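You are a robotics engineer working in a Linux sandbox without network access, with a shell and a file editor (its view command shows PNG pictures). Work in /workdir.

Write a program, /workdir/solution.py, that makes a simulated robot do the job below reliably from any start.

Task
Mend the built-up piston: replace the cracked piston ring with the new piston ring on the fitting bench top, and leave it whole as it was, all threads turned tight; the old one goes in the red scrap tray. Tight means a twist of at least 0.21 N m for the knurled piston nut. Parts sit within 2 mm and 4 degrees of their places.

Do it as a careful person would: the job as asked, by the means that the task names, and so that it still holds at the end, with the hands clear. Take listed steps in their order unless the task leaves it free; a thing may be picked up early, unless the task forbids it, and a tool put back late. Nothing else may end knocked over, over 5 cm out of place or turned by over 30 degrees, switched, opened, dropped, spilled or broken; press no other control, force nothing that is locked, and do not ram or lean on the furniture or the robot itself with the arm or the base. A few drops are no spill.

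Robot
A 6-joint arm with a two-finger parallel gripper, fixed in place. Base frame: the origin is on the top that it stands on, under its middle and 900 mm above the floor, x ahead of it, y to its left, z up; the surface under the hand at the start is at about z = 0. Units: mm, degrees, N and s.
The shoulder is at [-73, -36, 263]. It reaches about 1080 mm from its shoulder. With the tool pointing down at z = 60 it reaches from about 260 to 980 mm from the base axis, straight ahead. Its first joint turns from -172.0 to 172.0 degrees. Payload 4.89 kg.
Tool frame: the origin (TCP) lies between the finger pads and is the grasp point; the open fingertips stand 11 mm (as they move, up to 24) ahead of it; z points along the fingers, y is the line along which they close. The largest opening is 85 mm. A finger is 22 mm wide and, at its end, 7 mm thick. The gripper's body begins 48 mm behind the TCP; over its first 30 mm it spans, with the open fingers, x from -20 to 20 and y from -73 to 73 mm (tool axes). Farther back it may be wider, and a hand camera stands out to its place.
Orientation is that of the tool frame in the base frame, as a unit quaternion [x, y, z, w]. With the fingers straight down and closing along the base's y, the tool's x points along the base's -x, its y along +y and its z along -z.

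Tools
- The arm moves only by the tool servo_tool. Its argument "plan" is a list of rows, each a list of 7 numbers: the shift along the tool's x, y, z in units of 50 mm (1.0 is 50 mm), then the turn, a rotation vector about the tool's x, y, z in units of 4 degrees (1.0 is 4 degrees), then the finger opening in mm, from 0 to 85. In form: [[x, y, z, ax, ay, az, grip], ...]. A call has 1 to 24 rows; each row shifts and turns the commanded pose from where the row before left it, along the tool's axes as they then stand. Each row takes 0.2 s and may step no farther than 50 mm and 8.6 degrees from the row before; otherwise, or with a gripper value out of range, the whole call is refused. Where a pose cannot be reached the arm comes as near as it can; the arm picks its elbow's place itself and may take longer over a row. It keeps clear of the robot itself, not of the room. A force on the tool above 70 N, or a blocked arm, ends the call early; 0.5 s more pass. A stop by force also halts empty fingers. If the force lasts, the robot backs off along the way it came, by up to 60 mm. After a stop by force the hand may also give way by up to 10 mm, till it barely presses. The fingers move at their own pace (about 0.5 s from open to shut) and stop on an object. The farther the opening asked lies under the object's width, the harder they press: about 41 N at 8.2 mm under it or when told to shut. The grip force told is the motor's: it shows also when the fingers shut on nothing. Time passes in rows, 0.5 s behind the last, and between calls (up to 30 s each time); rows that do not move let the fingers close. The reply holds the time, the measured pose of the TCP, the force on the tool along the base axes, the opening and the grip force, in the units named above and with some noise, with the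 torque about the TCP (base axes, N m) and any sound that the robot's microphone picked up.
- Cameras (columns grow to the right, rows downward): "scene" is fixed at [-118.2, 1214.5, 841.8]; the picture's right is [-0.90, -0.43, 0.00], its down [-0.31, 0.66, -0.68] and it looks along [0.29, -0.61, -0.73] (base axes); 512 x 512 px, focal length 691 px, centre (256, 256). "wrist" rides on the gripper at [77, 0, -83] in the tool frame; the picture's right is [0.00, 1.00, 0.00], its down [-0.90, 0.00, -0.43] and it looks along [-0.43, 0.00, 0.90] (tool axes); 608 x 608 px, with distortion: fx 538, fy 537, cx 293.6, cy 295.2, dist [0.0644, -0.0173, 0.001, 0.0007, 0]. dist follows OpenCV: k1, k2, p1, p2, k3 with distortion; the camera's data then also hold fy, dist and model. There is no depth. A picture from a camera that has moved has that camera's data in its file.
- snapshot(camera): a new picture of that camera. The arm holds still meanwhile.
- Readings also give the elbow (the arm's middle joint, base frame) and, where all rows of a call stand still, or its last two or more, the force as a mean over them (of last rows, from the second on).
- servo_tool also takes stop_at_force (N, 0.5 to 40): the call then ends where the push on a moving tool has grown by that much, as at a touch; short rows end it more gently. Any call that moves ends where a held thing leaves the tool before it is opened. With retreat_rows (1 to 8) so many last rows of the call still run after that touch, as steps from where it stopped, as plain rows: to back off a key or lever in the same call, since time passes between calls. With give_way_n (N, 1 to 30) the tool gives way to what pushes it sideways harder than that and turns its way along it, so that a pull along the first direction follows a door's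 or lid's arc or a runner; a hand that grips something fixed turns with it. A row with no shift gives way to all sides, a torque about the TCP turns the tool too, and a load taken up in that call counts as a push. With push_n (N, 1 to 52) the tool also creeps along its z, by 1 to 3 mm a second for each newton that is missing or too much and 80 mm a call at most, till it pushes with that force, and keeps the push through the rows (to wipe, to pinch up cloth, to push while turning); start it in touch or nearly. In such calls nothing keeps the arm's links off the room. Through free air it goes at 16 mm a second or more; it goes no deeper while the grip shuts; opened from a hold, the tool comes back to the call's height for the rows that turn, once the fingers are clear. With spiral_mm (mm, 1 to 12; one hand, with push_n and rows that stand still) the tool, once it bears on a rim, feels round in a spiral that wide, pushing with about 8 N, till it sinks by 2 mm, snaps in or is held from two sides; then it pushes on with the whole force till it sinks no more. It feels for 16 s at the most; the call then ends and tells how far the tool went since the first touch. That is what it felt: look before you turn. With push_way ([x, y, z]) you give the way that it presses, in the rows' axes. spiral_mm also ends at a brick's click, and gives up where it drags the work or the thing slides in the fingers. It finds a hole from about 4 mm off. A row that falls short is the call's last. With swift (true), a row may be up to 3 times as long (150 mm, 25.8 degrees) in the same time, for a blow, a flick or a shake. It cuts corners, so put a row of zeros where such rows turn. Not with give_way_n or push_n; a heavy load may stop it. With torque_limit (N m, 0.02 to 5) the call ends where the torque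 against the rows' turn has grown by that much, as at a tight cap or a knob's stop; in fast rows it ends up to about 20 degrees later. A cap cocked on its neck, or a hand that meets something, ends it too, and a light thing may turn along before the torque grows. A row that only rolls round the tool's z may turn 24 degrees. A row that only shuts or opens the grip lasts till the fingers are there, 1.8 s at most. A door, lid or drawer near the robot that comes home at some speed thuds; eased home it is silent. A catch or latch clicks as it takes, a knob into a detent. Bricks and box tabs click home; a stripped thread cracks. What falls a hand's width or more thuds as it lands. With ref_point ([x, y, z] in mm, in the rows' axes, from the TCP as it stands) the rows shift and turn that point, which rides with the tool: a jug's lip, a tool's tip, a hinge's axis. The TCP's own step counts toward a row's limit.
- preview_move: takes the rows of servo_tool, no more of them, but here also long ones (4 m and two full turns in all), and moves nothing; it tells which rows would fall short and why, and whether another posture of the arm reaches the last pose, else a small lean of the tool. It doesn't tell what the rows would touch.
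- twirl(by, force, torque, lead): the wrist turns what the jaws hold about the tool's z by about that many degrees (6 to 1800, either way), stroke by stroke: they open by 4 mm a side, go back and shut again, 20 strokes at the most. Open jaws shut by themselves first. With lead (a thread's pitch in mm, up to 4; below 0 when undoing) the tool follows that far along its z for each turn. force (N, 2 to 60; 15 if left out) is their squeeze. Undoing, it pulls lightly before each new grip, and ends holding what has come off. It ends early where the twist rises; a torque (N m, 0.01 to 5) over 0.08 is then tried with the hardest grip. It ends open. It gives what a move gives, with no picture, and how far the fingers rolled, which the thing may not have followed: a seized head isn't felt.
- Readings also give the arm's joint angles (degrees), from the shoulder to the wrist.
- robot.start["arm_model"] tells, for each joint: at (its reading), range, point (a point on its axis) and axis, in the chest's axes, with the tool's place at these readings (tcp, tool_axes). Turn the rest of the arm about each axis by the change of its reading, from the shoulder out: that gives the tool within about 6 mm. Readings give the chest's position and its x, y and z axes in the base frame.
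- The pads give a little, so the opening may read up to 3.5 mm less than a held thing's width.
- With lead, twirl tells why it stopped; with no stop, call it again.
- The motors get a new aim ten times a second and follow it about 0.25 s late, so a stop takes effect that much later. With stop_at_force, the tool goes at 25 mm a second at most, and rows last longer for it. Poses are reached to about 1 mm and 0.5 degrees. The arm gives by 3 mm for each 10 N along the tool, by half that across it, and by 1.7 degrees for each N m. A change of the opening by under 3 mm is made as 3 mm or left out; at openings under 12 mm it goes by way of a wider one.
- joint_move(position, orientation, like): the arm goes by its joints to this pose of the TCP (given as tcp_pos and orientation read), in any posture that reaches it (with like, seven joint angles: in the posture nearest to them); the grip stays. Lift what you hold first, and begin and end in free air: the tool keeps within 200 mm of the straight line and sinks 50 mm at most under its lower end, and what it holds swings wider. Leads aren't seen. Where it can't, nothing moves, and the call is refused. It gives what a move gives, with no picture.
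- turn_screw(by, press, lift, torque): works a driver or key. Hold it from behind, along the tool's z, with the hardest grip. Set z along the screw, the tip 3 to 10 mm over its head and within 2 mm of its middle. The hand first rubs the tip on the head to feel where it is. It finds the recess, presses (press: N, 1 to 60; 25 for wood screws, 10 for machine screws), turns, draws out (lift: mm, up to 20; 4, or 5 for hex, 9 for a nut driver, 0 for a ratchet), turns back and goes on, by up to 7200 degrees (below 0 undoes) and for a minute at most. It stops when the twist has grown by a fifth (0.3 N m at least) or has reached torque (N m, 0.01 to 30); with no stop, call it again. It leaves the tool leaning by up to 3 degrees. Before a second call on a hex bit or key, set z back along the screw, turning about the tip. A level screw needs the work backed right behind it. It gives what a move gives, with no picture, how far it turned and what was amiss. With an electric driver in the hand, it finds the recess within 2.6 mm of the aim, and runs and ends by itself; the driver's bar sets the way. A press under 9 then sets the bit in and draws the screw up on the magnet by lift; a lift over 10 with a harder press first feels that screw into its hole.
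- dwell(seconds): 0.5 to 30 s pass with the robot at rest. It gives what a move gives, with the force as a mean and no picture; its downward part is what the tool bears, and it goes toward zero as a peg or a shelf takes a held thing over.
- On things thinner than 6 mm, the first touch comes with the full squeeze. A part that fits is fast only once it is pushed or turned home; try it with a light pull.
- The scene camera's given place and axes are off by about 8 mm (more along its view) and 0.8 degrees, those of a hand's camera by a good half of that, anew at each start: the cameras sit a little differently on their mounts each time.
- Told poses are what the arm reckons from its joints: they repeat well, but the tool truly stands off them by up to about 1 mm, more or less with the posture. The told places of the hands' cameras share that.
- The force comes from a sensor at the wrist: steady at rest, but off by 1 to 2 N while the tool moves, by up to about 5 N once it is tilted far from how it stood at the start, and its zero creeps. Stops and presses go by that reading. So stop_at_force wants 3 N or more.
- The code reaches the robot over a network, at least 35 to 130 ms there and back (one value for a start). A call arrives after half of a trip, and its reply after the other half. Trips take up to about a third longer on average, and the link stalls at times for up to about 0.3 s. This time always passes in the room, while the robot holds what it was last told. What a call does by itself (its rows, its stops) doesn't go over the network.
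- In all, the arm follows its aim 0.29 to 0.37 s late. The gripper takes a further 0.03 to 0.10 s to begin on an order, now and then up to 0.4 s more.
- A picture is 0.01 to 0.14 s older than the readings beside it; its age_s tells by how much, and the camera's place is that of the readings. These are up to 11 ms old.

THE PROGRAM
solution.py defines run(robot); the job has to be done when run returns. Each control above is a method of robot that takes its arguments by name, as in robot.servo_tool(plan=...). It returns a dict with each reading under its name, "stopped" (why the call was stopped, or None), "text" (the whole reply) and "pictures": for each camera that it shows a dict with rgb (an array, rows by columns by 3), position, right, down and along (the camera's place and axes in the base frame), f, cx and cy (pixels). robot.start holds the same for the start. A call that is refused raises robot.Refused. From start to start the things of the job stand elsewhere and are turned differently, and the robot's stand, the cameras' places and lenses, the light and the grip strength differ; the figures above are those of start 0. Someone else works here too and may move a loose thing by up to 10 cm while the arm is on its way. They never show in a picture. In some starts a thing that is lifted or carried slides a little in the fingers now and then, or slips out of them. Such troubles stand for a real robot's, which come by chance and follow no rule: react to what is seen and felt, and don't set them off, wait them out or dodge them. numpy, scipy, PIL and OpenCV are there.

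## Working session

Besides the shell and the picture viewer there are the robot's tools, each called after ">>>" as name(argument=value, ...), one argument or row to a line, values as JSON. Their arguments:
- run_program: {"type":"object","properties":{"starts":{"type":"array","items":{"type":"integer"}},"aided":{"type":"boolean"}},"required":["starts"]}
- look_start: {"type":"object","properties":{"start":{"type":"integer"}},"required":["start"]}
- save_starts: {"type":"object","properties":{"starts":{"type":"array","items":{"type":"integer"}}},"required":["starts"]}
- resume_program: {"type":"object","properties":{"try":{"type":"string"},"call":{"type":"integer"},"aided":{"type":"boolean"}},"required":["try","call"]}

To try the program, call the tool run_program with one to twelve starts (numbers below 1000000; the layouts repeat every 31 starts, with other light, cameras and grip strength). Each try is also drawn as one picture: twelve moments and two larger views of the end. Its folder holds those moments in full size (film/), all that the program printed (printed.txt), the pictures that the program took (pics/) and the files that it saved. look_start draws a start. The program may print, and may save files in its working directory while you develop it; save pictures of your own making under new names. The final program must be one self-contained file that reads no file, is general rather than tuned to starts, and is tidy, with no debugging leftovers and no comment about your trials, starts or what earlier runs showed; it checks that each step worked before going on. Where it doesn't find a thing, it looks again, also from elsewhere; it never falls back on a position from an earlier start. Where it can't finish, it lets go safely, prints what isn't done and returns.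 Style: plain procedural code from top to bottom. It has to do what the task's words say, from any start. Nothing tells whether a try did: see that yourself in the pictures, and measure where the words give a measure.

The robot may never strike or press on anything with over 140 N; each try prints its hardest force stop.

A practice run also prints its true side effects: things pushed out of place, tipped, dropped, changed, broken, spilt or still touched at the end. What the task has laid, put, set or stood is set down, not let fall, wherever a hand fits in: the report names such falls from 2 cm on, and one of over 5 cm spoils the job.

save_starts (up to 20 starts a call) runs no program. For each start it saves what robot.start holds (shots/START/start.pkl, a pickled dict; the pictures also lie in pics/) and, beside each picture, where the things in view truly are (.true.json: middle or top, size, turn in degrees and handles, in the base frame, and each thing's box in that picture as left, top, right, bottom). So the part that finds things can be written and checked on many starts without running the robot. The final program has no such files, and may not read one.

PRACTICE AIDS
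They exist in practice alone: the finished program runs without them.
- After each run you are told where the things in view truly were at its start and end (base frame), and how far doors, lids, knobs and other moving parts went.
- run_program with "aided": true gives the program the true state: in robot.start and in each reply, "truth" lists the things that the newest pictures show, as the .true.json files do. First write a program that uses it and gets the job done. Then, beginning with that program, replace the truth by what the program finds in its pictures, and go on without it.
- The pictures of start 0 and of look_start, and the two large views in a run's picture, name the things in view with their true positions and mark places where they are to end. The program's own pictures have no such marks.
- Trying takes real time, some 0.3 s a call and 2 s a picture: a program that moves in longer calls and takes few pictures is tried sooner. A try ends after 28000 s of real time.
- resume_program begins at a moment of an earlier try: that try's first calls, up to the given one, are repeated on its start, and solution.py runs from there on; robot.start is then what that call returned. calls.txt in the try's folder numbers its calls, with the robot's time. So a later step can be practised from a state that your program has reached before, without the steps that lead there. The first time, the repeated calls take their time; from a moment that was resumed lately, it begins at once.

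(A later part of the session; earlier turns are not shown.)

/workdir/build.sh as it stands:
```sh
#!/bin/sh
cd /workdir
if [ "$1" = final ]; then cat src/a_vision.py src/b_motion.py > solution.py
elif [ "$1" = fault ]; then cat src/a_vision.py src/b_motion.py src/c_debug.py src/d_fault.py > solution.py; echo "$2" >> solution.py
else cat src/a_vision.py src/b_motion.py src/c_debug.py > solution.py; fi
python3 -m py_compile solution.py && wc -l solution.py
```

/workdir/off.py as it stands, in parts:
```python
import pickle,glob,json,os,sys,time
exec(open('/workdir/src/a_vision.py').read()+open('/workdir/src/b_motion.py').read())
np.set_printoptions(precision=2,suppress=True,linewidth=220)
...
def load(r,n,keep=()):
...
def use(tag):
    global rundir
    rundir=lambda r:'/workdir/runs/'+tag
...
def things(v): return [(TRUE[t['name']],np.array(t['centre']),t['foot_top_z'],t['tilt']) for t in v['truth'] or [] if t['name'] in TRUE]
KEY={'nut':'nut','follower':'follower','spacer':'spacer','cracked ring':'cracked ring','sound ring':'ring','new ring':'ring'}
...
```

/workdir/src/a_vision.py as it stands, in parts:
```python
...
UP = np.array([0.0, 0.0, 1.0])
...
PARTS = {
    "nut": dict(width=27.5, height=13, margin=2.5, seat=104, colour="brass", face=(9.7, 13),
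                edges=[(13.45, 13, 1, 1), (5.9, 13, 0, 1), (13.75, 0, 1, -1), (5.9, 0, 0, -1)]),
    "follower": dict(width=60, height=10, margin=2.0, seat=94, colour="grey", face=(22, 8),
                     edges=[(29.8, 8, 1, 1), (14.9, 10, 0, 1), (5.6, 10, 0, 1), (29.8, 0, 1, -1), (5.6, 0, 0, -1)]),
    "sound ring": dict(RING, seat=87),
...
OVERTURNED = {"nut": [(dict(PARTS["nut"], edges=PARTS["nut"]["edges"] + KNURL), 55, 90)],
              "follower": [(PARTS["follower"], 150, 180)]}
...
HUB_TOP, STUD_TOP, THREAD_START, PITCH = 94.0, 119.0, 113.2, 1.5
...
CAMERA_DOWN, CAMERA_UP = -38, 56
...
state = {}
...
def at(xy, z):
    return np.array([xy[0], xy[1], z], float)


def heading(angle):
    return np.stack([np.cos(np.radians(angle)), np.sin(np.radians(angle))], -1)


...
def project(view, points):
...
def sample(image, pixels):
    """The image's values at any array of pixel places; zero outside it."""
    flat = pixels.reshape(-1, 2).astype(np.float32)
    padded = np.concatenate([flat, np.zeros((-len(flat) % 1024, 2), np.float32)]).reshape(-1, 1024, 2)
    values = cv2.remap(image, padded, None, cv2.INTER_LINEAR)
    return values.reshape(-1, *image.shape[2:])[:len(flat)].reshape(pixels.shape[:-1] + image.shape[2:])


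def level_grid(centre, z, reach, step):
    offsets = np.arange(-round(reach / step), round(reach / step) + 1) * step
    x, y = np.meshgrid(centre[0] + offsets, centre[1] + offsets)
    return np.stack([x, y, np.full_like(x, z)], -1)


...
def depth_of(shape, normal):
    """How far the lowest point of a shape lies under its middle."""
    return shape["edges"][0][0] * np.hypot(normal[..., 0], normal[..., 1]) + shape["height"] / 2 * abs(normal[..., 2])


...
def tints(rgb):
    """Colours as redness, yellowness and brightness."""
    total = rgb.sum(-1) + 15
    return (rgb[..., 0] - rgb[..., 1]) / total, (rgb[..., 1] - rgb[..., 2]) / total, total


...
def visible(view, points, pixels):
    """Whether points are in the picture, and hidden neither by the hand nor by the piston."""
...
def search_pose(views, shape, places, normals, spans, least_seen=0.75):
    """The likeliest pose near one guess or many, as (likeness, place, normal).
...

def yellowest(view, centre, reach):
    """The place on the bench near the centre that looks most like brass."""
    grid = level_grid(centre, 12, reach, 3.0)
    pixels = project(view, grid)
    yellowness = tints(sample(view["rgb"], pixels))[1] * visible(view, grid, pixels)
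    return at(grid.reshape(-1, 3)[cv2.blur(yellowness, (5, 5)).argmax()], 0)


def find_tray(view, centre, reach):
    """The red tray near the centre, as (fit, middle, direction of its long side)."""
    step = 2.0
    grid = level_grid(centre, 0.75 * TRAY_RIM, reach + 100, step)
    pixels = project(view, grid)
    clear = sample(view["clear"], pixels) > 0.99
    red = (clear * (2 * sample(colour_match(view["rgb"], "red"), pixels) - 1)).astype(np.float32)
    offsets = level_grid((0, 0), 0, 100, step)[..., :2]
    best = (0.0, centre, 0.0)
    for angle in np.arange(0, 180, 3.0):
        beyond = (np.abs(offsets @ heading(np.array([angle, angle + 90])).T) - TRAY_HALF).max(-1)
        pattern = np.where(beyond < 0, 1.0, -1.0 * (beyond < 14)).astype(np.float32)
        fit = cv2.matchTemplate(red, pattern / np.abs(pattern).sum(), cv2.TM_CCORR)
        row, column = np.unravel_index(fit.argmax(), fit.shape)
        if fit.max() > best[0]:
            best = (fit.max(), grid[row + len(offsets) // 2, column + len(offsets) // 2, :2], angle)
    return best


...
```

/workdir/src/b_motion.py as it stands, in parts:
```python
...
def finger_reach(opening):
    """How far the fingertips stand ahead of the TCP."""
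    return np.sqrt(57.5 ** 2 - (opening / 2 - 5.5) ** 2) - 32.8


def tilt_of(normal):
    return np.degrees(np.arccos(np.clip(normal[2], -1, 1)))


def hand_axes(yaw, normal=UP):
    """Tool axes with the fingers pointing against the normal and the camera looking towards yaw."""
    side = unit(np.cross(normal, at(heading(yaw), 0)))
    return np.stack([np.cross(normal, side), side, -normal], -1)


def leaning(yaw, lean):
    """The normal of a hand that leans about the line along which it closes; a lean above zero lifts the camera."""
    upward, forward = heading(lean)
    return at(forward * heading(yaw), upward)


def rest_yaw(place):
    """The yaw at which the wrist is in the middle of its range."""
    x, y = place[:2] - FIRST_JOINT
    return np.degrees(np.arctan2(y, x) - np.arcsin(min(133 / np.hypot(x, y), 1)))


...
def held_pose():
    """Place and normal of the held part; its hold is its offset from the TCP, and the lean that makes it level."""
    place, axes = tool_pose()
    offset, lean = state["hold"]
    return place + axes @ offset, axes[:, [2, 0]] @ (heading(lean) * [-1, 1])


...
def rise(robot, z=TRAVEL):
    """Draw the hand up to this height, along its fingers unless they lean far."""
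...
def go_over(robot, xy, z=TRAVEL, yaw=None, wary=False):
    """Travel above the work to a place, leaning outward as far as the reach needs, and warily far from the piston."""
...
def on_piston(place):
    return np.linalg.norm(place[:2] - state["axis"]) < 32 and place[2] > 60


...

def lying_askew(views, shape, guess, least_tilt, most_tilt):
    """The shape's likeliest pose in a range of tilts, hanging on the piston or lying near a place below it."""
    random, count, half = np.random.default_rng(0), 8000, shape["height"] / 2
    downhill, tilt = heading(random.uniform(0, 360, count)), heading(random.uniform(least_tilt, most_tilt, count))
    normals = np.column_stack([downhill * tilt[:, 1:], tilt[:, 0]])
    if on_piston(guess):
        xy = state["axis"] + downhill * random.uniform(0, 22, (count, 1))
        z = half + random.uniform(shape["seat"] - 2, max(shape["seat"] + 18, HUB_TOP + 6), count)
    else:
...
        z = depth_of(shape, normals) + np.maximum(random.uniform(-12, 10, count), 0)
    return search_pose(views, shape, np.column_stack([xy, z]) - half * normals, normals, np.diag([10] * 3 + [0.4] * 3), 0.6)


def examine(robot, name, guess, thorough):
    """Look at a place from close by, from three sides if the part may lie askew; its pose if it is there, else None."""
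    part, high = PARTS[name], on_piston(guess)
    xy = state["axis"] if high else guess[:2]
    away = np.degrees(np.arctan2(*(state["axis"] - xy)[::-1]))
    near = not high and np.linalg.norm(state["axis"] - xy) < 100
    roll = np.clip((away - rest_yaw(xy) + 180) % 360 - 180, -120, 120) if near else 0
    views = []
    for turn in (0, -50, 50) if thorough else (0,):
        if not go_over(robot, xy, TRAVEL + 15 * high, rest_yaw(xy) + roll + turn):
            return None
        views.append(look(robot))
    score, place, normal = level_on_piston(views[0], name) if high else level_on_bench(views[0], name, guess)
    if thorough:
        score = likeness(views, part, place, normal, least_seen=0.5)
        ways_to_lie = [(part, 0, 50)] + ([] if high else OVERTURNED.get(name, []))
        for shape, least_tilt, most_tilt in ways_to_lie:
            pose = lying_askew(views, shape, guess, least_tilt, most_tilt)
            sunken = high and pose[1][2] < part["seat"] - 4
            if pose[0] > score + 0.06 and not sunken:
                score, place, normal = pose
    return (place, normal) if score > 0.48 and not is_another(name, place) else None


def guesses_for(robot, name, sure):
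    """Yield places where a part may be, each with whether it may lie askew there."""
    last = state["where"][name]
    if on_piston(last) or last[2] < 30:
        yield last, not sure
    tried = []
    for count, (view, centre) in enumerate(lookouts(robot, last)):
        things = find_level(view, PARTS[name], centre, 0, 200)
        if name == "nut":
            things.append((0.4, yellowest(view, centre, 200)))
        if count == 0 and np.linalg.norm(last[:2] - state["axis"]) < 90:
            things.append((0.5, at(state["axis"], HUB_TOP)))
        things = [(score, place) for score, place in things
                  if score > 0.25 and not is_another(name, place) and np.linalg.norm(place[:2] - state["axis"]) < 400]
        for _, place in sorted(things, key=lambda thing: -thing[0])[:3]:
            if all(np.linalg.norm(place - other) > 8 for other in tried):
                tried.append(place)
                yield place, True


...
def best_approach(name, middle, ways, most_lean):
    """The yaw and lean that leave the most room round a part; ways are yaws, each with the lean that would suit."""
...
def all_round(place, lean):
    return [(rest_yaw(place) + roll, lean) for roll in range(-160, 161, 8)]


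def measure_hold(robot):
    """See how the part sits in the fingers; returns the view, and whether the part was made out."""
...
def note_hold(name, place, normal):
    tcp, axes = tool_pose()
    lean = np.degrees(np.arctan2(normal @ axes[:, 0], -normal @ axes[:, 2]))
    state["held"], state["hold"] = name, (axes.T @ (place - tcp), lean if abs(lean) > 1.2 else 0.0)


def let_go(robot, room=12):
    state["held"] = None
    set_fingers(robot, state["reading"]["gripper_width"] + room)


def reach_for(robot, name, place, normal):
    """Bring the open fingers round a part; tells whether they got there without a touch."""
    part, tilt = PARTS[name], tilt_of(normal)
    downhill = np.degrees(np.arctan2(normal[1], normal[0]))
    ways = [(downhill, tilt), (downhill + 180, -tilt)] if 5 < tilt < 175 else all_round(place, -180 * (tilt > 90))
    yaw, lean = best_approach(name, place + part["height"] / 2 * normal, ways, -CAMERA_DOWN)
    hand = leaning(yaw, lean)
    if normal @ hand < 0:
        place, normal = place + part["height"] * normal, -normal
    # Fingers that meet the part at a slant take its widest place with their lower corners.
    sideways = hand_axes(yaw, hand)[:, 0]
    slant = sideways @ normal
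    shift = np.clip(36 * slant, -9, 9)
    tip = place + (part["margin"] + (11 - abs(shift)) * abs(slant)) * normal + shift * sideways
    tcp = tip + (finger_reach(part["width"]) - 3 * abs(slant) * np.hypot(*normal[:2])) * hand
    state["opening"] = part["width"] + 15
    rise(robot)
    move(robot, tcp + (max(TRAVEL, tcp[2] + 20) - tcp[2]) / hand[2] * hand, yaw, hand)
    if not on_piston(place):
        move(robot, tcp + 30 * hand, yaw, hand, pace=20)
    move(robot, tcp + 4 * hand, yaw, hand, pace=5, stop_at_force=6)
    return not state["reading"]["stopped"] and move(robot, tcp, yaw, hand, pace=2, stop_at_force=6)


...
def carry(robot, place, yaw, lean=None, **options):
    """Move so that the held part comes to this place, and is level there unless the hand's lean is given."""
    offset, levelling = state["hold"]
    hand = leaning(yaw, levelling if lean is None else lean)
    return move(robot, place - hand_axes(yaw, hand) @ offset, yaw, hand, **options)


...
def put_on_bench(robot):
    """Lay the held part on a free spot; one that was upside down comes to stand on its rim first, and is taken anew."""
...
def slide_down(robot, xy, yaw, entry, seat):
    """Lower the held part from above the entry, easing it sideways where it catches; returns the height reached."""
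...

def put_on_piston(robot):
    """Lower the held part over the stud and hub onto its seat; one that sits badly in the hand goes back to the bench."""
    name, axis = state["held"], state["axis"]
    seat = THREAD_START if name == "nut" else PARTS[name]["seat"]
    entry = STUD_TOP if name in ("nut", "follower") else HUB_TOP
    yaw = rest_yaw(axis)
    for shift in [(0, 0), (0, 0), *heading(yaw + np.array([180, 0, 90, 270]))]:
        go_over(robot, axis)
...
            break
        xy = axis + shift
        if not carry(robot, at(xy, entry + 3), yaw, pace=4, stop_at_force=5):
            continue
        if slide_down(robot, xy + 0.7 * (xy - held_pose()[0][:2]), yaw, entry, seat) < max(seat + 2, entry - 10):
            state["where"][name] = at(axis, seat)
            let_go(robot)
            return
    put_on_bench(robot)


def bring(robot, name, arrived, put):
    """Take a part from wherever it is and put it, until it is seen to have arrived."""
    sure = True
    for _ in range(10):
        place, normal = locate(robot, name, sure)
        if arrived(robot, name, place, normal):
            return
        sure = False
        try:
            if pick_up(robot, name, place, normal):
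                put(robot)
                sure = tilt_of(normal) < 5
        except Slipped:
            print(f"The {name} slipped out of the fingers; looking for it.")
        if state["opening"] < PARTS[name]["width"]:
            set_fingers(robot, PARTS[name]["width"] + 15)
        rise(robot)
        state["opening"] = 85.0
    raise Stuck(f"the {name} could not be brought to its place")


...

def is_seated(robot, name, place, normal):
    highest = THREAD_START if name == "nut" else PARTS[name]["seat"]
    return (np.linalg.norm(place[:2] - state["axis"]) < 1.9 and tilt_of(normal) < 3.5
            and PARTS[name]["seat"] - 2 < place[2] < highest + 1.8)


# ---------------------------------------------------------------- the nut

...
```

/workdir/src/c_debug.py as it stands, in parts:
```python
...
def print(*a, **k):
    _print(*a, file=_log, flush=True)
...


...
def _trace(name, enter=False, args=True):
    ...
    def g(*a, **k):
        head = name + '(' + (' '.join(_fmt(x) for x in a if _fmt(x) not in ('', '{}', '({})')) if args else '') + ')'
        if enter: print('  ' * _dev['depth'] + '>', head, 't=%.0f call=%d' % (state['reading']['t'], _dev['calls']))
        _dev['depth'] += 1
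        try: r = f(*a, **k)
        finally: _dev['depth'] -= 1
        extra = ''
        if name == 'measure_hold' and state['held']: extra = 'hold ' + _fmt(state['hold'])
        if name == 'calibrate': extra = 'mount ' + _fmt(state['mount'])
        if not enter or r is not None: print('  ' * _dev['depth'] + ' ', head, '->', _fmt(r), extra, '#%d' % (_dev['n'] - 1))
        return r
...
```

```bash
cd /workdir && grep -h "113.20) ->" runs/01[0-5]_start*/log.txt | sed 's/.*-> //; s/ #.*//' | sort -n | tr '\n' ' '; python3 - <<'E'
def rep(a,b):
    global s
    assert s.count(a)==1,(a,s.count(a))
    s=s.replace(a,b)
def cut(a,b,new):
    global s
    i=s.index(a); j=s.index(b,i); s=s[:i]+new+s[j:]
p='src/a_vision.py'; s=open(p).read()
cut('def yellowest(','def find_tray(','''def yellowest(view, centre, floor, reach):
    """The place near the centre, on a floor of this height, that looks most like brass."""
    grid = level_grid(centre, floor + 12, reach, 2.0)
    pixels = project(view, grid)
    yellowness = tints(sample(view["rgb"], pixels))[1] * visible(view, grid, pixels)
    return at(grid.reshape(-1, 3)[cv2.blur(yellowness, (9, 9), borderType=cv2.BORDER_CONSTANT).argmax()], floor)


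''')
open(p,'w').write(s)
p='src/b_motion.py'; s=open(p).read()
cut('def lying_askew(','def examine(','''def askew_poses(views, name, guess):
    """Yield the likeliest pose for each way in which a fallen part may hang on the piston or lie near a place."""
    part, high, random, count = PARTS[name], on_piston(guess), np.random.default_rng(0), 8000
    half, floor = part["height"] / 2, part["seat"] - 2 if high else 0
    if name == "nut":
        guess = yellowest(views[0], state["axis"] if high else guess, floor, 32)
    for shape, least_tilt, most_tilt in [(part, 0, 50)] + OVERTURNED.get(name, []):
        downhill, tilt = heading(random.uniform(0, 360, count)), heading(random.uniform(least_tilt, most_tilt, count))
        normals = np.column_stack([downhill * tilt[:, 1:], tilt[:, 0]])
        if high and name != "nut":
            xy = state["axis"] + downhill * random.uniform(0, 22, (count, 1))
            z = half + random.uniform(floor, max(floor + 20, HUB_TOP + 6), count)
        else:
            xy = guess[:2] + random.normal(0, 5, (count, 2))
            z = floor + depth_of(part, normals) + np.maximum(random.uniform(-12, 10, count), 0)
        pose = search_pose(views, shape, np.column_stack([xy, z]) - half * normals, normals, np.diag([10] * 3 + [0.4] * 3), 0.6)
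        if pose[1][2] > floor - 2:
            yield pose


''')
cut('''        ways_to_lie = [''','''    return (place, normal) if score > 0.48''','''        for pose in askew_poses(views, name, guess):
            if pose[0] > score + 0.06:
                score, place, normal = pose
''')
rep("yellowest(view, centre, 200)","yellowest(view, centre, 0, 200)")
cut('def reach_for(','''    state["opening"] = part["width"] + 15
    rise(robot)''','''def grasp_point(part, place, normal, axes):
    """Where the TCP has to be for a hand with these axes to take a part across its widest place."""
    sideways, ahead = axes[:, 0], axes[:, 2]
    if 55 < tilt_of(normal) < 125:
        return place + part["height"] / 2 * normal + (4 - finger_reach(part["width"])) * ahead
    if normal[2] < 0:
        place, normal = place + part["height"] * normal, -normal
    # Fingers that meet the part at a slant take it with their lower corners.
    slant = sideways @ normal
    shift = np.clip(36 * slant, -9, 9)
    tip = place + (part["margin"] + (11 - abs(shift)) * abs(slant)) * normal + shift * sideways
    return tip - finger_reach(part["width"]) * ahead


def reach_for(robot, name, place, normal):
    """Bring the open fingers round a part; tells whether they got there without a touch."""
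    part, tilt = PARTS[name], tilt_of(normal)
    downhill = np.degrees(np.arctan2(normal[1], normal[0]))
    ways = [(downhill, tilt), (downhill + 180, -tilt)] if 5 < tilt < 175 else all_round(place, -180 * (tilt > 90))
    yaw, lean = best_approach(name, place + part["height"] / 2 * normal, ways, -CAMERA_DOWN)
    hand = leaning(yaw, lean)
    tcp = grasp_point(part, place, normal, hand_axes(yaw, hand))
''')
cut('def put_on_piston(','def bring(','''def resting_height(name):
    """Where a part comes to rest when it is lowered over the stud."""
    return THREAD_START if name == "nut" else PARTS[name]["seat"]


def put_on_piston(robot):
    """Lower the held part over the stud and hub; one that sits badly in the hand goes back to the bench.

    So does a nut that sinks past the start of the thread: it is upside down, and is turned over there.
    """
    name, axis = state["held"], state["axis"]
    seat, entry = resting_height(name), STUD_TOP if name in ("nut", "follower") else HUB_TOP
    yaw = rest_yaw(axis)
    for shift in [(0, 0), (0, 0), *heading(yaw + np.array([180, 0, 90, 270]))]:
        go_over(robot, axis)
        if not measure_hold(robot)[1] or abs(state["hold"][1]) > 8:
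            break
        xy = axis + shift
        if not carry(robot, at(xy, entry + 3), yaw, pace=4, stop_at_force=5):
            continue
        height = slide_down(robot, xy + 0.7 * (xy - held_pose()[0][:2]), yaw, entry, seat)
        if name == "nut" and height < seat - 3.2:
            carry(robot, at(xy, entry + 5), yaw, pace=2)
            note_hold(name, held_pose()[0] + PARTS[name]["height"] * UP, -UP)
            break
        if height < max(seat + 2, entry - 10):
            state["where"][name] = at(axis, seat)
            let_go(robot)
            return
    put_on_bench(robot)


''')
cut('def is_seated(','# ---------------------------------------------------------------- the nut','''def is_seated(robot, name, place, normal):
    return (np.linalg.norm(place[:2] - state["axis"]) < 1.9 and tilt_of(normal) < 3.5
            and -2.5 < place[2] - resting_height(name) < 1.8)


''')
open(p,'w').write(s)
p='src/c_debug.py'; s=open(p).read()
rep("        if name == 'calibrate'","        if name == 'pick_up': extra = 'w %.1f f %.0f' % (state['reading']['gripper_width'], state['reading']['gripper_force'])\n        if name == 'calibrate'")
open(p,'w').write(s)
E
grep -h "examine(nut \[.* 113.2" runs/01[0-5]_start*/log.txt | sed 's/.*-> (\[//; s/\].*//' | awk '{print $3}' | sort -n | tr '\n' ' '
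cat > t15.py <<'E'
exec(open('/workdir/off.py').read())
from multiprocessing import Pool
cases=[('015_start2',111,'nut',None),('015_start4',19,'nut',None),('015_start6',131,'nut',None),('013_start18',21,'nut',None),('013_start0',20,'nut',None),('013_start0',23,'nut',(90.5,682.8)),('013_start13',25,'nut',(132,643)),
('013_start4',33,'nut',(197,673)),('015_start6',26,'nut',(519,147)),('013_start4',30,'follower',None),('013_start1',25,'follower',None),('013_start15',26,'follower',None),('015_start0',128,'follower',(-19,621))]
def one(c):
    cv2.setNumThreads(1)
    tag,n,name,g=c; use(tag)
    views=[load(0,k) for k in (n-2,n-1,n)]
    part=PARTS[name]; t=time.time(); out=[]
    for sc,pl,nr in askew_poses(views,name,at(state['axis'],94) if g is None else at(g,0)):
        m=pl+part['height']/2*nr
        tr=[(np.linalg.norm(c-m),tl) for v in views for k,c,_,tl in things(v) if k==KEY[name]]
        out.append('%.2f z %5.1f tilt %3.0f dir %4.0f truth d %s'%(sc,m[2],tilt_of(nr),np.degrees(np.arctan2(nr[1],nr[0])),'%.1f tilt %d'%min(tr) if tr else '-'))
    return f'{tag}/{n} {name:8s} {"high" if g is None else "low "} {time.time()-t:4.1f}s '+' | '.join(out)
with Pool(2) as p: print('\n'.join(p.map(one,cases)))
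E
echo; python3 t15.py
```

```text
108.94  112.00  112.50  112.70  112.90  112.90  112.90  113.00  113.00  113.01  113.10  113.20  113.20  113.30  113.40  104.83 112.31 112.47 112.47 112.5 112.57 112.64 112.71 112.72 112.76 112.82 112.82 112.82 112.86 112.96 
015_start2/111 nut      high 13.4s 0.27 z 112.4 tilt  26 dir   35 truth d 3.1 tilt 90 | 0.54 z 115.5 tilt  90 dir -128 truth d 0.8 tilt 90
015_start4/19 nut      high 17.1s 0.85 z 109.2 tilt   8 dir    9 truth d 1.0 tilt 8 | 0.26 z 116.8 tilt  70 dir -134 truth d 8.6 tilt 8
015_start6/131 nut      high 14.7s 0.76 z 110.1 tilt   9 dir   64 truth d 2.0 tilt 8 | 0.24 z 115.2 tilt  77 dir -152 truth d 7.7 tilt 8
013_start18/21 nut      high 16.1s 0.79 z 109.9 tilt   7 dir  -22 truth d 1.2 tilt 7 | 0.27 z 115.7 tilt  75 dir  156 truth d 8.7 tilt 7
013_start0/20 nut      high 16.0s 0.10 z 111.8 tilt  59 dir  114 truth d 106.7 tilt 90 | 0.08 z 117.5 tilt  78 dir   96 truth d 116.2 tilt 90
013_start0/23 nut      low  15.5s 0.36 z  10.0 tilt  12 dir  177 truth d 3.6 tilt 90 | 0.60 z  13.2 tilt  91 dir  159 truth d 0.5 tilt 90
013_start13/25 nut      low  14.9s 0.33 z  11.6 tilt  36 dir -128 truth d 6.0 tilt 77 | 0.57 z  13.6 tilt  77 dir -122 truth d 1.5 tilt 77
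013_start4/33 nut      low  16.2s 0.66 z  12.2 tilt  27 dir   55 truth d 0.8 tilt 27 | 0.37 z  14.0 tilt  41 dir  -64 truth d 2.3 tilt 27
015_start6/26 nut      low  16.2s 0.28 z  13.7 tilt  31 dir  134 truth d 1.4 tilt 90 | 0.55 z  13.8 tilt  91 dir -126 truth d 1.6 tilt 90
013_start4/30 follower high 13.9s 0.41 z  87.2 tilt 176 dir  -14 truth d 116.4 tilt 171
013_start1/25 follower high 13.0s 0.42 z  88.6 tilt 180 dir  -61 truth d 127.5 tilt 180
013_start15/26 follower high 12.1s 0.41 z  94.0 tilt 166 dir -127 truth d 283.7 tilt 180
015_start0/128 follower low  11.2s 0.84 z   5.0 tilt   1 dir  -13 truth d 1.1 tilt 0 | 0.82 z   3.7 tilt 179 dir -147 truth d 1.7 tilt 0
```

```bash
cd /workdir && ./build.sh fault "SALT=1; MODE='piston'; SPAN=(8,32); WHICH=['nut','follower']; WHEN=('put_on_bench','put_on_piston','put_in_tray')"
```

```text
1263 solution.py
```

>>> run_program(
  starts=[0,2,3,5,8,9,15,18],
  aided=true,
)

```text
start 0: the program ran to its end; ended at 1383 s after 509 calls; force stops 0; side effects: none; picture: runs/016_start0/film.png
truly, at the start (base frame, mm): piston ring middle [36.0, 708.0, 4.0], turned 40.0 degrees; bronze spacer ring middle [144.0, 670.0, 82.0], turned 90.0 degrees; piston ring middle [144.0, 670.0, 90.0], turned 90.0 degrees; piston follower middle [144.0, 670.0, 99.0], turned 90.0 degrees; knurled piston nut middle [144.0, 670.0, 110.0], turned 90.0 degrees; cracked piston ring middle [144.0, 670.0, 74.0], turned 90.0 degrees; scrap tray top [204.0, 914.0, 4.0], turned 115.0 degrees; ear defenders middle [-296.0, 490.0, 418.0], turned -90.0 degrees; steel parts dish middle [-176.0, 300.0, 21.0], turned 90.0 degrees; job card middle [-136.0, 470.0, 0.0], turned 96.0 degrees; ink pad middle [-136.0, 640.0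, 8.0], turned 90.0 degrees
truly, at the end (base frame, mm): piston ring middle [145.0, 670.0, 73.0], turned 38.0 degrees; bronze spacer ring middle [144.0, 670.0, 82.0], turned 85.0 degrees; piston ring middle [145.0, 669.0, 90.0], turned 89.0 degrees; piston follower middle [144.0, 670.0, 99.0], turned -143.0 degrees; knurled piston nut middle [144.0, 670.0, 110.0], turned -172.0 degrees; cracked piston ring middle [204.0, 917.0, 8.0], turned 75.0 degrees; scrap tray top [204.0, 914.0, 4.0], turned 115.0 degrees; red scrap tray middle [204.0, 914.0, 13.0], turned 115.0 degrees; ink pad middle [-136.0, 640.0, 8.0], turned 90.0 degrees; rubber stamp middle [-136.0, 770.0, 39.0], turned 90.0 degrees; job card middle [-136.0, 470.0, 0.0], turned 96.0 degrees
The piston is mended and its nut is tight.
END t 1382.6 calls 509 pics 120 cpu 310.866258967

start 2: the program ran to its end; ended at 704 s after 238 calls; force stops 0; side effects: none; picture: runs/016_start2/film.png
truly, at the start (base frame, mm): piston ring middle [572.0, -45.0, 4.0], turned -114.0 degrees; bronze spacer ring middle [670.0, -144.0, 82.0], turned 0.0 degrees; piston ring middle [670.0, -144.0, 90.0], turned 0.0 degrees; piston follower middle [670.0, -144.0, 99.0], turned 0.0 degrees; knurled piston nut middle [670.0, -144.0, 110.0], turned 0.0 degrees; cracked piston ring middle [670.0, -144.0, 74.0], turned 0.0 degrees; scrap tray top [865.0, -214.0, 4.0], turned -37.0 degrees; pipe wrench middle [770.0, 303.0, 341.0], turned -71.0 degrees; job card middle [470.0, 136.0, 0.0], turned 6.0 degrees; ink pad middle [640.0, 136.0, 8.0], turned 0.0 degrees; steel parts dish middle [300.0, 176.0, 21.0], turned 0.0 degrees; rubber stamp middle [770.0, 136.0, 39.0], turned 0.0 degrees
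truly, at the end (base frame, mm): piston ring middle [670.0, -145.0, 74.0], turned -119.0 degrees; bronze spacer ring middle [670.0, -144.0, 82.0], turned 0.0 degrees; piston ring middle [670.0, -145.0, 91.0], turned -1.0 degrees; piston follower middle [809.0, 218.0, 5.0], turned -132.0 degrees; knurled piston nut middle [788.0, -94.0, 7.0], turned 113.0 degrees; cracked piston ring middle [864.0, -212.0, 8.0], turned 42.0 degrees; scrap tray top [865.0, -214.0, 4.0], turned -37.0 degrees; red scrap tray middle [865.0, -214.0, 13.0], turned -37.0 degrees; ink pad middle [639.0, 137.0, 8.0], turned 0.0 degrees; rubber stamp middle [770.0, 136.0, 39.0], turned 0.0 degrees; second fitting bench drawer middle [773.0, -132.0, -122.0], slid to 0.0 (shut 0.0, open 445.0); job card middle [470.0, 136.0, 0.0], turned 6.0 degrees
truly, parts that move: second fitting bench drawer slides from 0 (shut) to 445 (open) mm: 0 at the start, 0 to 0 on the way, 0 at the end; left fitting bench drawer slides from 0 (shut) to 445 (open) mm: 0 at the start, 0 to 0 on the way, 0 at the end
Stopped: the follower was not found. Not done: fit the follower; fit and tighten the nut.
END t 704.1 calls 238 pics 65 cpu 164.361830838

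start 3: the program ran to its end; ended at 436 s after 99 calls; force stops 0; side effects: junk plate on the floor; picture: runs/016_start3/film.png
truly, at the start (base frame, mm): piston ring middle [645.0, -238.0, 4.0], turned -15.0 degrees; bronze spacer ring middle [620.0, -144.0, 82.0], turned 0.0 degrees; piston ring middle [620.0, -144.0, 90.0], turned 0.0 degrees; piston follower middle [620.0, -144.0, 99.0], turned 0.0 degrees; knurled piston nut middle [620.0, -144.0, 110.0], turned 0.0 degrees; cracked piston ring middle [620.0, -144.0, 74.0], turned 0.0 degrees; scrap tray top [802.0, -249.0, 4.0], turned 8.0 degrees; ink pad middle [590.0, 136.0, 8.0], turned 0.0 degrees; red scrap tray middle [802.0, -249.0, 13.0], turned 8.0 degrees
truly, at the end (base frame, mm): piston ring middle [645.0, -238.0, 4.0], turned -15.0 degrees; bronze spacer ring middle [620.0, -144.0, 82.0], turned 0.0 degrees; piston ring middle [620.0, -144.0, 91.0], turned 0.0 degrees; knurled piston nut middle [637.0, -81.0, 7.0], turned -86.0 degrees; cracked piston ring middle [620.0, -144.0, 74.0], turned 0.0 degrees; scrap tray top [802.0, -249.0, 4.0], turned 8.0 degrees; red scrap tray middle [802.0, -249.0, 13.0], turned 8.0 degrees; ink pad middle [590.0, 136.0, 8.0], turned 0.0 degrees; rubber stamp middle [720.0, 136.0, 39.0], turned 0.0 degrees; second fitting bench drawer middle [723.0, -132.0, -122.0], slid to 0.0 (shut 0.0, open 445.0); job card middle [420.0, 136.0, 0.0], turned 6.0 degrees
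truly, parts that move: second fitting bench drawer slides from 0 (shut) to 445 (open) mm: 0 at the start, 0 to 0 on the way, 0 at the end
Stopped: the follower was not found. Not done: take off the follower; take off the sound ring; take off the spacer; put the cracked ring in the tray; fit the new ring; fit the spacer; fit the sound ring; fit the follower; fit and tighten the nut.
END t 435.8 calls 99 pics 38 cpu 119.381170536

start 5: the program ran to its end; ended at 465 s after 115 calls; force stops 0; side effects: junk plate on the floor; picture: runs/016_start5/film.png
truly, at the start (base frame, mm): piston ring middle [193.0, 460.0, 4.0], turned 55.0 degrees; bronze spacer ring middle [94.0, 570.0, 82.0], turned 90.0 degrees; piston ring middle [94.0, 570.0, 90.0], turned 90.0 degrees; piston follower middle [94.0, 570.0, 99.0], turned 90.0 degrees; knurled piston nut middle [94.0, 570.0, 110.0], turned 90.0 degrees; cracked piston ring middle [94.0, 570.0, 74.0], turned 90.0 degrees; scrap tray top [16.0, 733.0, 4.0], turned 69.0 degrees; ear defenders middle [-346.0, 390.0, 418.0], turned -90.0 degrees; flat screwdriver middle [-358.0, 111.0, 404.0], turned 142.0 degrees; job card middle [-186.0, 370.0, 0.0], turned 96.0 degrees; steel parts dish middle [-226.0, 200.0, 21.0], turned 90.0 degrees; pipe wrench middle [-353.0, 670.0, 341.0], turned 19.0 degrees; ink pad middle [-186.0, 540.0, 8.0], turned 90.0 degrees
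truly, at the end (base frame, mm): piston ring middle [194.0, 459.0, 4.0], turned 54.0 degrees; bronze spacer ring middle [94.0, 570.0, 82.0], turned 90.0 degrees; piston ring middle [94.0, 569.0, 91.0], turned 91.0 degrees; knurled piston nut middle [201.0, 655.0, 7.0], turned -80.0 degrees; cracked piston ring middle [93.0, 571.0, 74.0], turned 90.0 degrees; scrap tray top [16.0, 733.0, 4.0], turned 69.0 degrees; red scrap tray middle [16.0, 733.0, 13.0], turned 69.0 degrees; ink pad middle [-186.0, 540.0, 8.0], turned 90.0 degrees; rubber stamp middle [-186.0, 670.0, 39.0], turned 90.0 degrees; second fitting bench drawer middle [82.0, 673.0, -122.0], slid to 0.0 (shut 0.0, open 445.0); job card middle [-186.0, 370.0, 0.0], turned 96.0 degrees
truly, parts that move: second fitting bench drawer slides from 0 (shut) to 445 (open) mm: 0 at the start, 0 to 0 on the way, 0 at the end
Stopped: the follower was not found. Not done: take off the follower; take off the sound ring; take off the spacer; put the cracked ring in the tray; fit the new ring; fit the spacer; fit the sound ring; fit the follower; fit and tighten the nut.
END t 465.3 calls 115 pics 39 cpu 123.495692836

start 8: the program ran to its end; ended at 1200 s after 432 calls; force stops 0; side effects: none; picture: runs/016_start8/film.png
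truly, at the start (base frame, mm): piston ring middle [133.0, 557.0, 4.0], turned 162.0 degrees; bronze spacer ring middle [94.0, 670.0, 82.0], turned 90.0 degrees; piston ring middle [94.0, 670.0, 90.0], turned 90.0 degrees; piston follower middle [94.0, 670.0, 99.0], turned 90.0 degrees; knurled piston nut middle [94.0, 670.0, 110.0], turned 90.0 degrees; cracked piston ring middle [94.0, 670.0, 74.0], turned 90.0 degrees; scrap tray top [31.0, 849.0, 4.0], turned 62.0 degrees; ear defenders middle [-346.0, 490.0, 418.0], turned -90.0 degrees; ink pad middle [-186.0, 640.0, 8.0], turned 90.0 degrees; pipe wrench middle [-353.0, 770.0, 341.0], turned 19.0 degrees; job card middle [-186.0, 470.0, 0.0], turned 96.0 degrees; rubber stamp middle [-186.0, 770.0, 39.0], turned 90.0 degrees; red scrap tray middle [31.0, 849.0, 13.0], turned 62.0 degrees
truly, at the end (base frame, mm): piston ring middle [93.0, 670.0, 73.0], turned 174.0 degrees; bronze spacer ring middle [93.0, 670.0, 82.0], turned 85.0 degrees; piston ring middle [94.0, 670.0, 90.0], turned 83.0 degrees; piston follower middle [94.0, 670.0, 99.0], turned 61.0 degrees; knurled piston nut middle [94.0, 670.0, 110.0], turned 23.0 degrees; cracked piston ring middle [30.0, 849.0, 8.0], turned 128.0 degrees; scrap tray top [31.0, 849.0, 4.0], turned 62.0 degrees; red scrap tray middle [31.0, 849.0, 13.0], turned 62.0 degrees; ink pad middle [-186.0, 640.0, 8.0], turned 90.0 degrees; rubber stamp middle [-186.0, 770.0, 39.0], turned 90.0 degrees; second fitting bench drawer middle [82.0, 773.0, -122.0], slid to 0.0 (shut 0.0, open 445.0); job card middle [-186.0, 470.0, 0.0], turned 96.0 degrees
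truly, parts that move: second fitting bench drawer slides from 0 (shut) to 445 (open) mm: 0 at the start, 0 to 0 on the way, 0 at the end
The piston is mended and its nut is tight.
END t 1200.3 calls 432 pics 99 cpu 270.791763044

start 9: the program ran to its end; ended at 1182 s after 447 calls; force stops 0; side effects: none; picture: runs/016_start9/film.png
truly, at the start (base frame, mm): piston ring middle [244.0, 554.0, 3.0], turned 179.0 degrees; bronze spacer ring middle [144.0, 570.0, 82.0], turned 90.0 degrees; piston ring middle [144.0, 570.0, 90.0], turned 90.0 degrees; piston follower middle [144.0, 570.0, 99.0], turned 90.0 degrees; knurled piston nut middle [144.0, 570.0, 110.0], turned 90.0 degrees; cracked piston ring middle [144.0, 570.0, 73.0], turned 90.0 degrees; scrap tray top [100.0, 793.0, 4.0], turned 83.0 degrees
truly, at the end (base frame, mm): piston ring middle [144.0, 570.0, 73.0], turned 82.0 degrees; bronze spacer ring middle [144.0, 570.0, 82.0], turned 89.0 degrees; piston ring middle [144.0, 569.0, 90.0], turned 90.0 degrees; piston follower middle [144.0, 570.0, 99.0], turned -143.0 degrees; knurled piston nut middle [144.0, 570.0, 110.0], turned 128.0 degrees; cracked piston ring middle [101.0, 792.0, 7.0], turned 52.0 degrees; scrap tray top [100.0, 793.0, 4.0], turned 83.0 degrees; red scrap tray middle [100.0, 793.0, 13.0], turned 83.0 degrees; ink pad middle [-136.0, 540.0, 8.0], turned 90.0 degrees; rubber stamp middle [-136.0, 670.0, 39.0], turned 90.0 degrees; second fitting bench drawer middle [132.0, 673.0, -123.0], slid to 0.0 (shut 0.0, open 445.0); job card middle [-136.0, 370.0, 0.0], turned 96.0 degrees
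truly, parts that move: second fitting bench drawer slides from 0 (shut) to 445 (open) mm: 0 at the start, 0 to 0 on the way, 0 at the end; left fitting bench drawer slides from 0 (shut) to 445 (open) mm: 0 at the start, 0 to 0 on the way, 0 at the end
The piston is mended and its nut is tight.
END t 1181.6 calls 447 pics 94 cpu 249.464772105

start 15: the program ran to its end; ended at 788 s after 280 calls; force stops 0; side effects: junk plate is still touched; picture: runs/016_start15/film.png
truly, at the start (base frame, mm): piston ring middle [371.0, 304.0, 4.0], turned 116.0 degrees; bronze spacer ring middle [539.0, 267.0, 82.0], turned 45.0 degrees; piston ring middle [539.0, 267.0, 91.0], turned 45.0 degrees; piston follower middle [539.0, 267.0, 99.0], turned 45.0 degrees; knurled piston nut middle [539.0, 267.0, 110.0], turned 45.0 degrees; cracked piston ring middle [539.0, 267.0, 74.0], turned 45.0 degrees; scrap tray top [701.0, 305.0, 4.0], turned 66.0 degrees
truly, at the end (base frame, mm): piston ring middle [539.0, 268.0, 74.0], turned 104.0 degrees; bronze spacer ring middle [539.0, 267.0, 82.0], turned 47.0 degrees; piston ring middle [539.0, 267.0, 91.0], turned 47.0 degrees; piston follower middle [544.0, 128.0, 169.0], turned -56.0 degrees; knurled piston nut middle [509.0, 399.0, 7.0], turned 137.0 degrees; cracked piston ring middle [701.0, 306.0, 8.0], turned 37.0 degrees; scrap tray top [701.0, 305.0, 4.0], turned 66.0 degrees; red scrap tray middle [701.0, 305.0, 13.0], turned 66.0 degrees; second fitting bench drawer middle [603.0, 348.0, -122.0], slid to 0.0 (shut 0.0, open 445.0); ink pad middle [320.0, 444.0, 8.0], turned 45.0 degrees; job card middle [199.0, 324.0, 0.0], turned 51.0 degrees
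truly, parts that move: second fitting bench drawer slides from 0 (shut) to 445 (open) mm: 0 at the start, 0 to 0 on the way, 0 at the end; left fitting bench drawer slides from 0 (shut) to 445 (open) mm: 0 at the start, 0 to 0 on the way, 0 at the end
Stopped: row 1 steps farther than a row can; nothing moved. Not done: fit the follower; fit and tighten the nut.
Traceback (most recent call last):
  File "solution.py", line 1227, in run
    try: _run(_Robot(robot))
         ~~~~^^^^^^^^^^^^^^^
  File "solution.py", line 1156, in run
    withdraw(robot)
    ~~~~~~~~^^^^^^^
  File "solution.py", line 1185, in g
    try: r = f(*a, **k)
             ~^^^^^^^^^
  File "solution.py", line 1128, in withdraw
    put_on_bench(robot)
    ~~~~~~~~~~~~^^^^^^^
  File "solution.py", line 1260, in g
    return f(robot)
  File "solution.py", line 1185, in g
    try: r = f(*a, **k)
             ~^^^^^^^^^
  File "solution.py", line 915, in put_on_bench
    go_over(robot, spot)
    ~~~~~~~^^^^^^^^^^^^^
  File "solution.py", line 500, in go_over
    return move(robot, place, rest_yaw(xy) if yaw is None else yaw, normal, **options)
  File "solution.py", line 468, in move
    if take_reading(robot.servo_tool(plan=plan, **options), poses[-1]):
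                    ~~~~~~~~~~~~~~~~^^^^^^^^^^^^^^^^^^^^^^
  File "solution.py", line 1207, in call
    r = getattr(self.robot, name)(**k)
Refused: row 1 steps farther than a row can; nothing moved

END t 788.1 calls 278 pics 70 cpu 195.653668049

start 18: the program ran to its end; ended at 427 s after 95 calls; force stops 0; side effects: ring upper is still touched; picture: runs/016_start18/film.png
truly, at the start (base frame, mm): piston ring middle [643.0, -216.0, 4.0], turned 80.0 degrees; bronze spacer ring middle [520.0, -144.0, 82.0], turned 0.0 degrees; piston ring middle [520.0, -144.0, 90.0], turned 0.0 degrees; piston follower middle [520.0, -144.0, 99.0], turned 0.0 degrees; knurled piston nut middle [520.0, -144.0, 110.0], turned 0.0 degrees; cracked piston ring middle [520.0, -144.0, 74.0], turned 0.0 degrees
truly, at the end (base frame, mm): piston ring middle [644.0, -216.0, 4.0], turned 81.0 degrees; bronze spacer ring middle [519.0, -143.0, 82.0], turned 0.0 degrees; piston ring middle [430.0, -248.0, 167.0], turned -83.0 degrees; piston follower middle [588.0, -282.0, 11.0], turned 115.0 degrees; knurled piston nut middle [595.0, -249.0, 7.0], turned 14.0 degrees; cracked piston ring middle [519.0, -143.0, 74.0], turned 0.0 degrees; scrap tray top [735.0, -46.0, 4.0], turned 7.0 degrees; second fitting bench drawer middle [623.0, -132.0, -122.0], slid to 0.0 (shut 0.0, open 445.0); ink pad middle [490.0, 136.0, 8.0], turned 0.0 degrees; red scrap tray middle [735.0, -46.0, 13.0], turned 7.0 degrees; job card middle [320.0, 136.0, 0.0], turned 6.0 degrees
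truly, parts that move: second fitting bench drawer slides from 0 (shut) to 445 (open) mm: 0 at the start, 0 to 0 on the way, 0 at the end; left fitting bench drawer slides from 0 (shut) to 445 (open) mm: 0 at the start, 0 to 0 on the way, 0 at the end
Stopped: row 1 steps farther than a row can; nothing moved. Not done: take off the follower; take off the sound ring; take off the spacer; put the cracked ring in the tray; fit the new ring; fit the spacer; fit the sound ring; fit the follower; fit and tighten the nut.
Traceback (most recent call last):
  File "solution.py", line 1227, in run
    try: _run(_Robot(robot))
         ~~~~^^^^^^^^^^^^^^^
  File "solution.py", line 1156, in run
    withdraw(robot)
    ~~~~~~~~^^^^^^^
  File "solution.py", line 1185, in g
    try: r = f(*a, **k)
             ~^^^^^^^^^
  File "solution.py", line 1128, in withdraw
    put_on_bench(robot)
    ~~~~~~~~~~~~^^^^^^^
  File "solution.py", line 1260, in g
    return f(robot)
  File "solution.py", line 1185, in g
    try: r = f(*a, **k)
             ~^^^^^^^^^
  File "solution.py", line 915, in put_on_bench
    go_over(robot, spot)
    ~~~~~~~^^^^^^^^^^^^^
  File "solution.py", line 500, in go_over
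    return move(robot, place, rest_yaw(xy) if yaw is None else yaw, normal, **options)
  File "solution.py", line 468, in move
    if take_reading(robot.servo_tool(plan=plan, **options), poses[-1]):
                    ~~~~~~~~~~~~~~~~^^^^^^^^^^^^^^^^^^^^^^
  File "solution.py", line 1207, in call
    r = getattr(self.robot, name)(**k)
Refused: row 1 steps farther than a row can; nothing moved

END t 427.1 calls 93 pics 30 cpu 102.843849696
```

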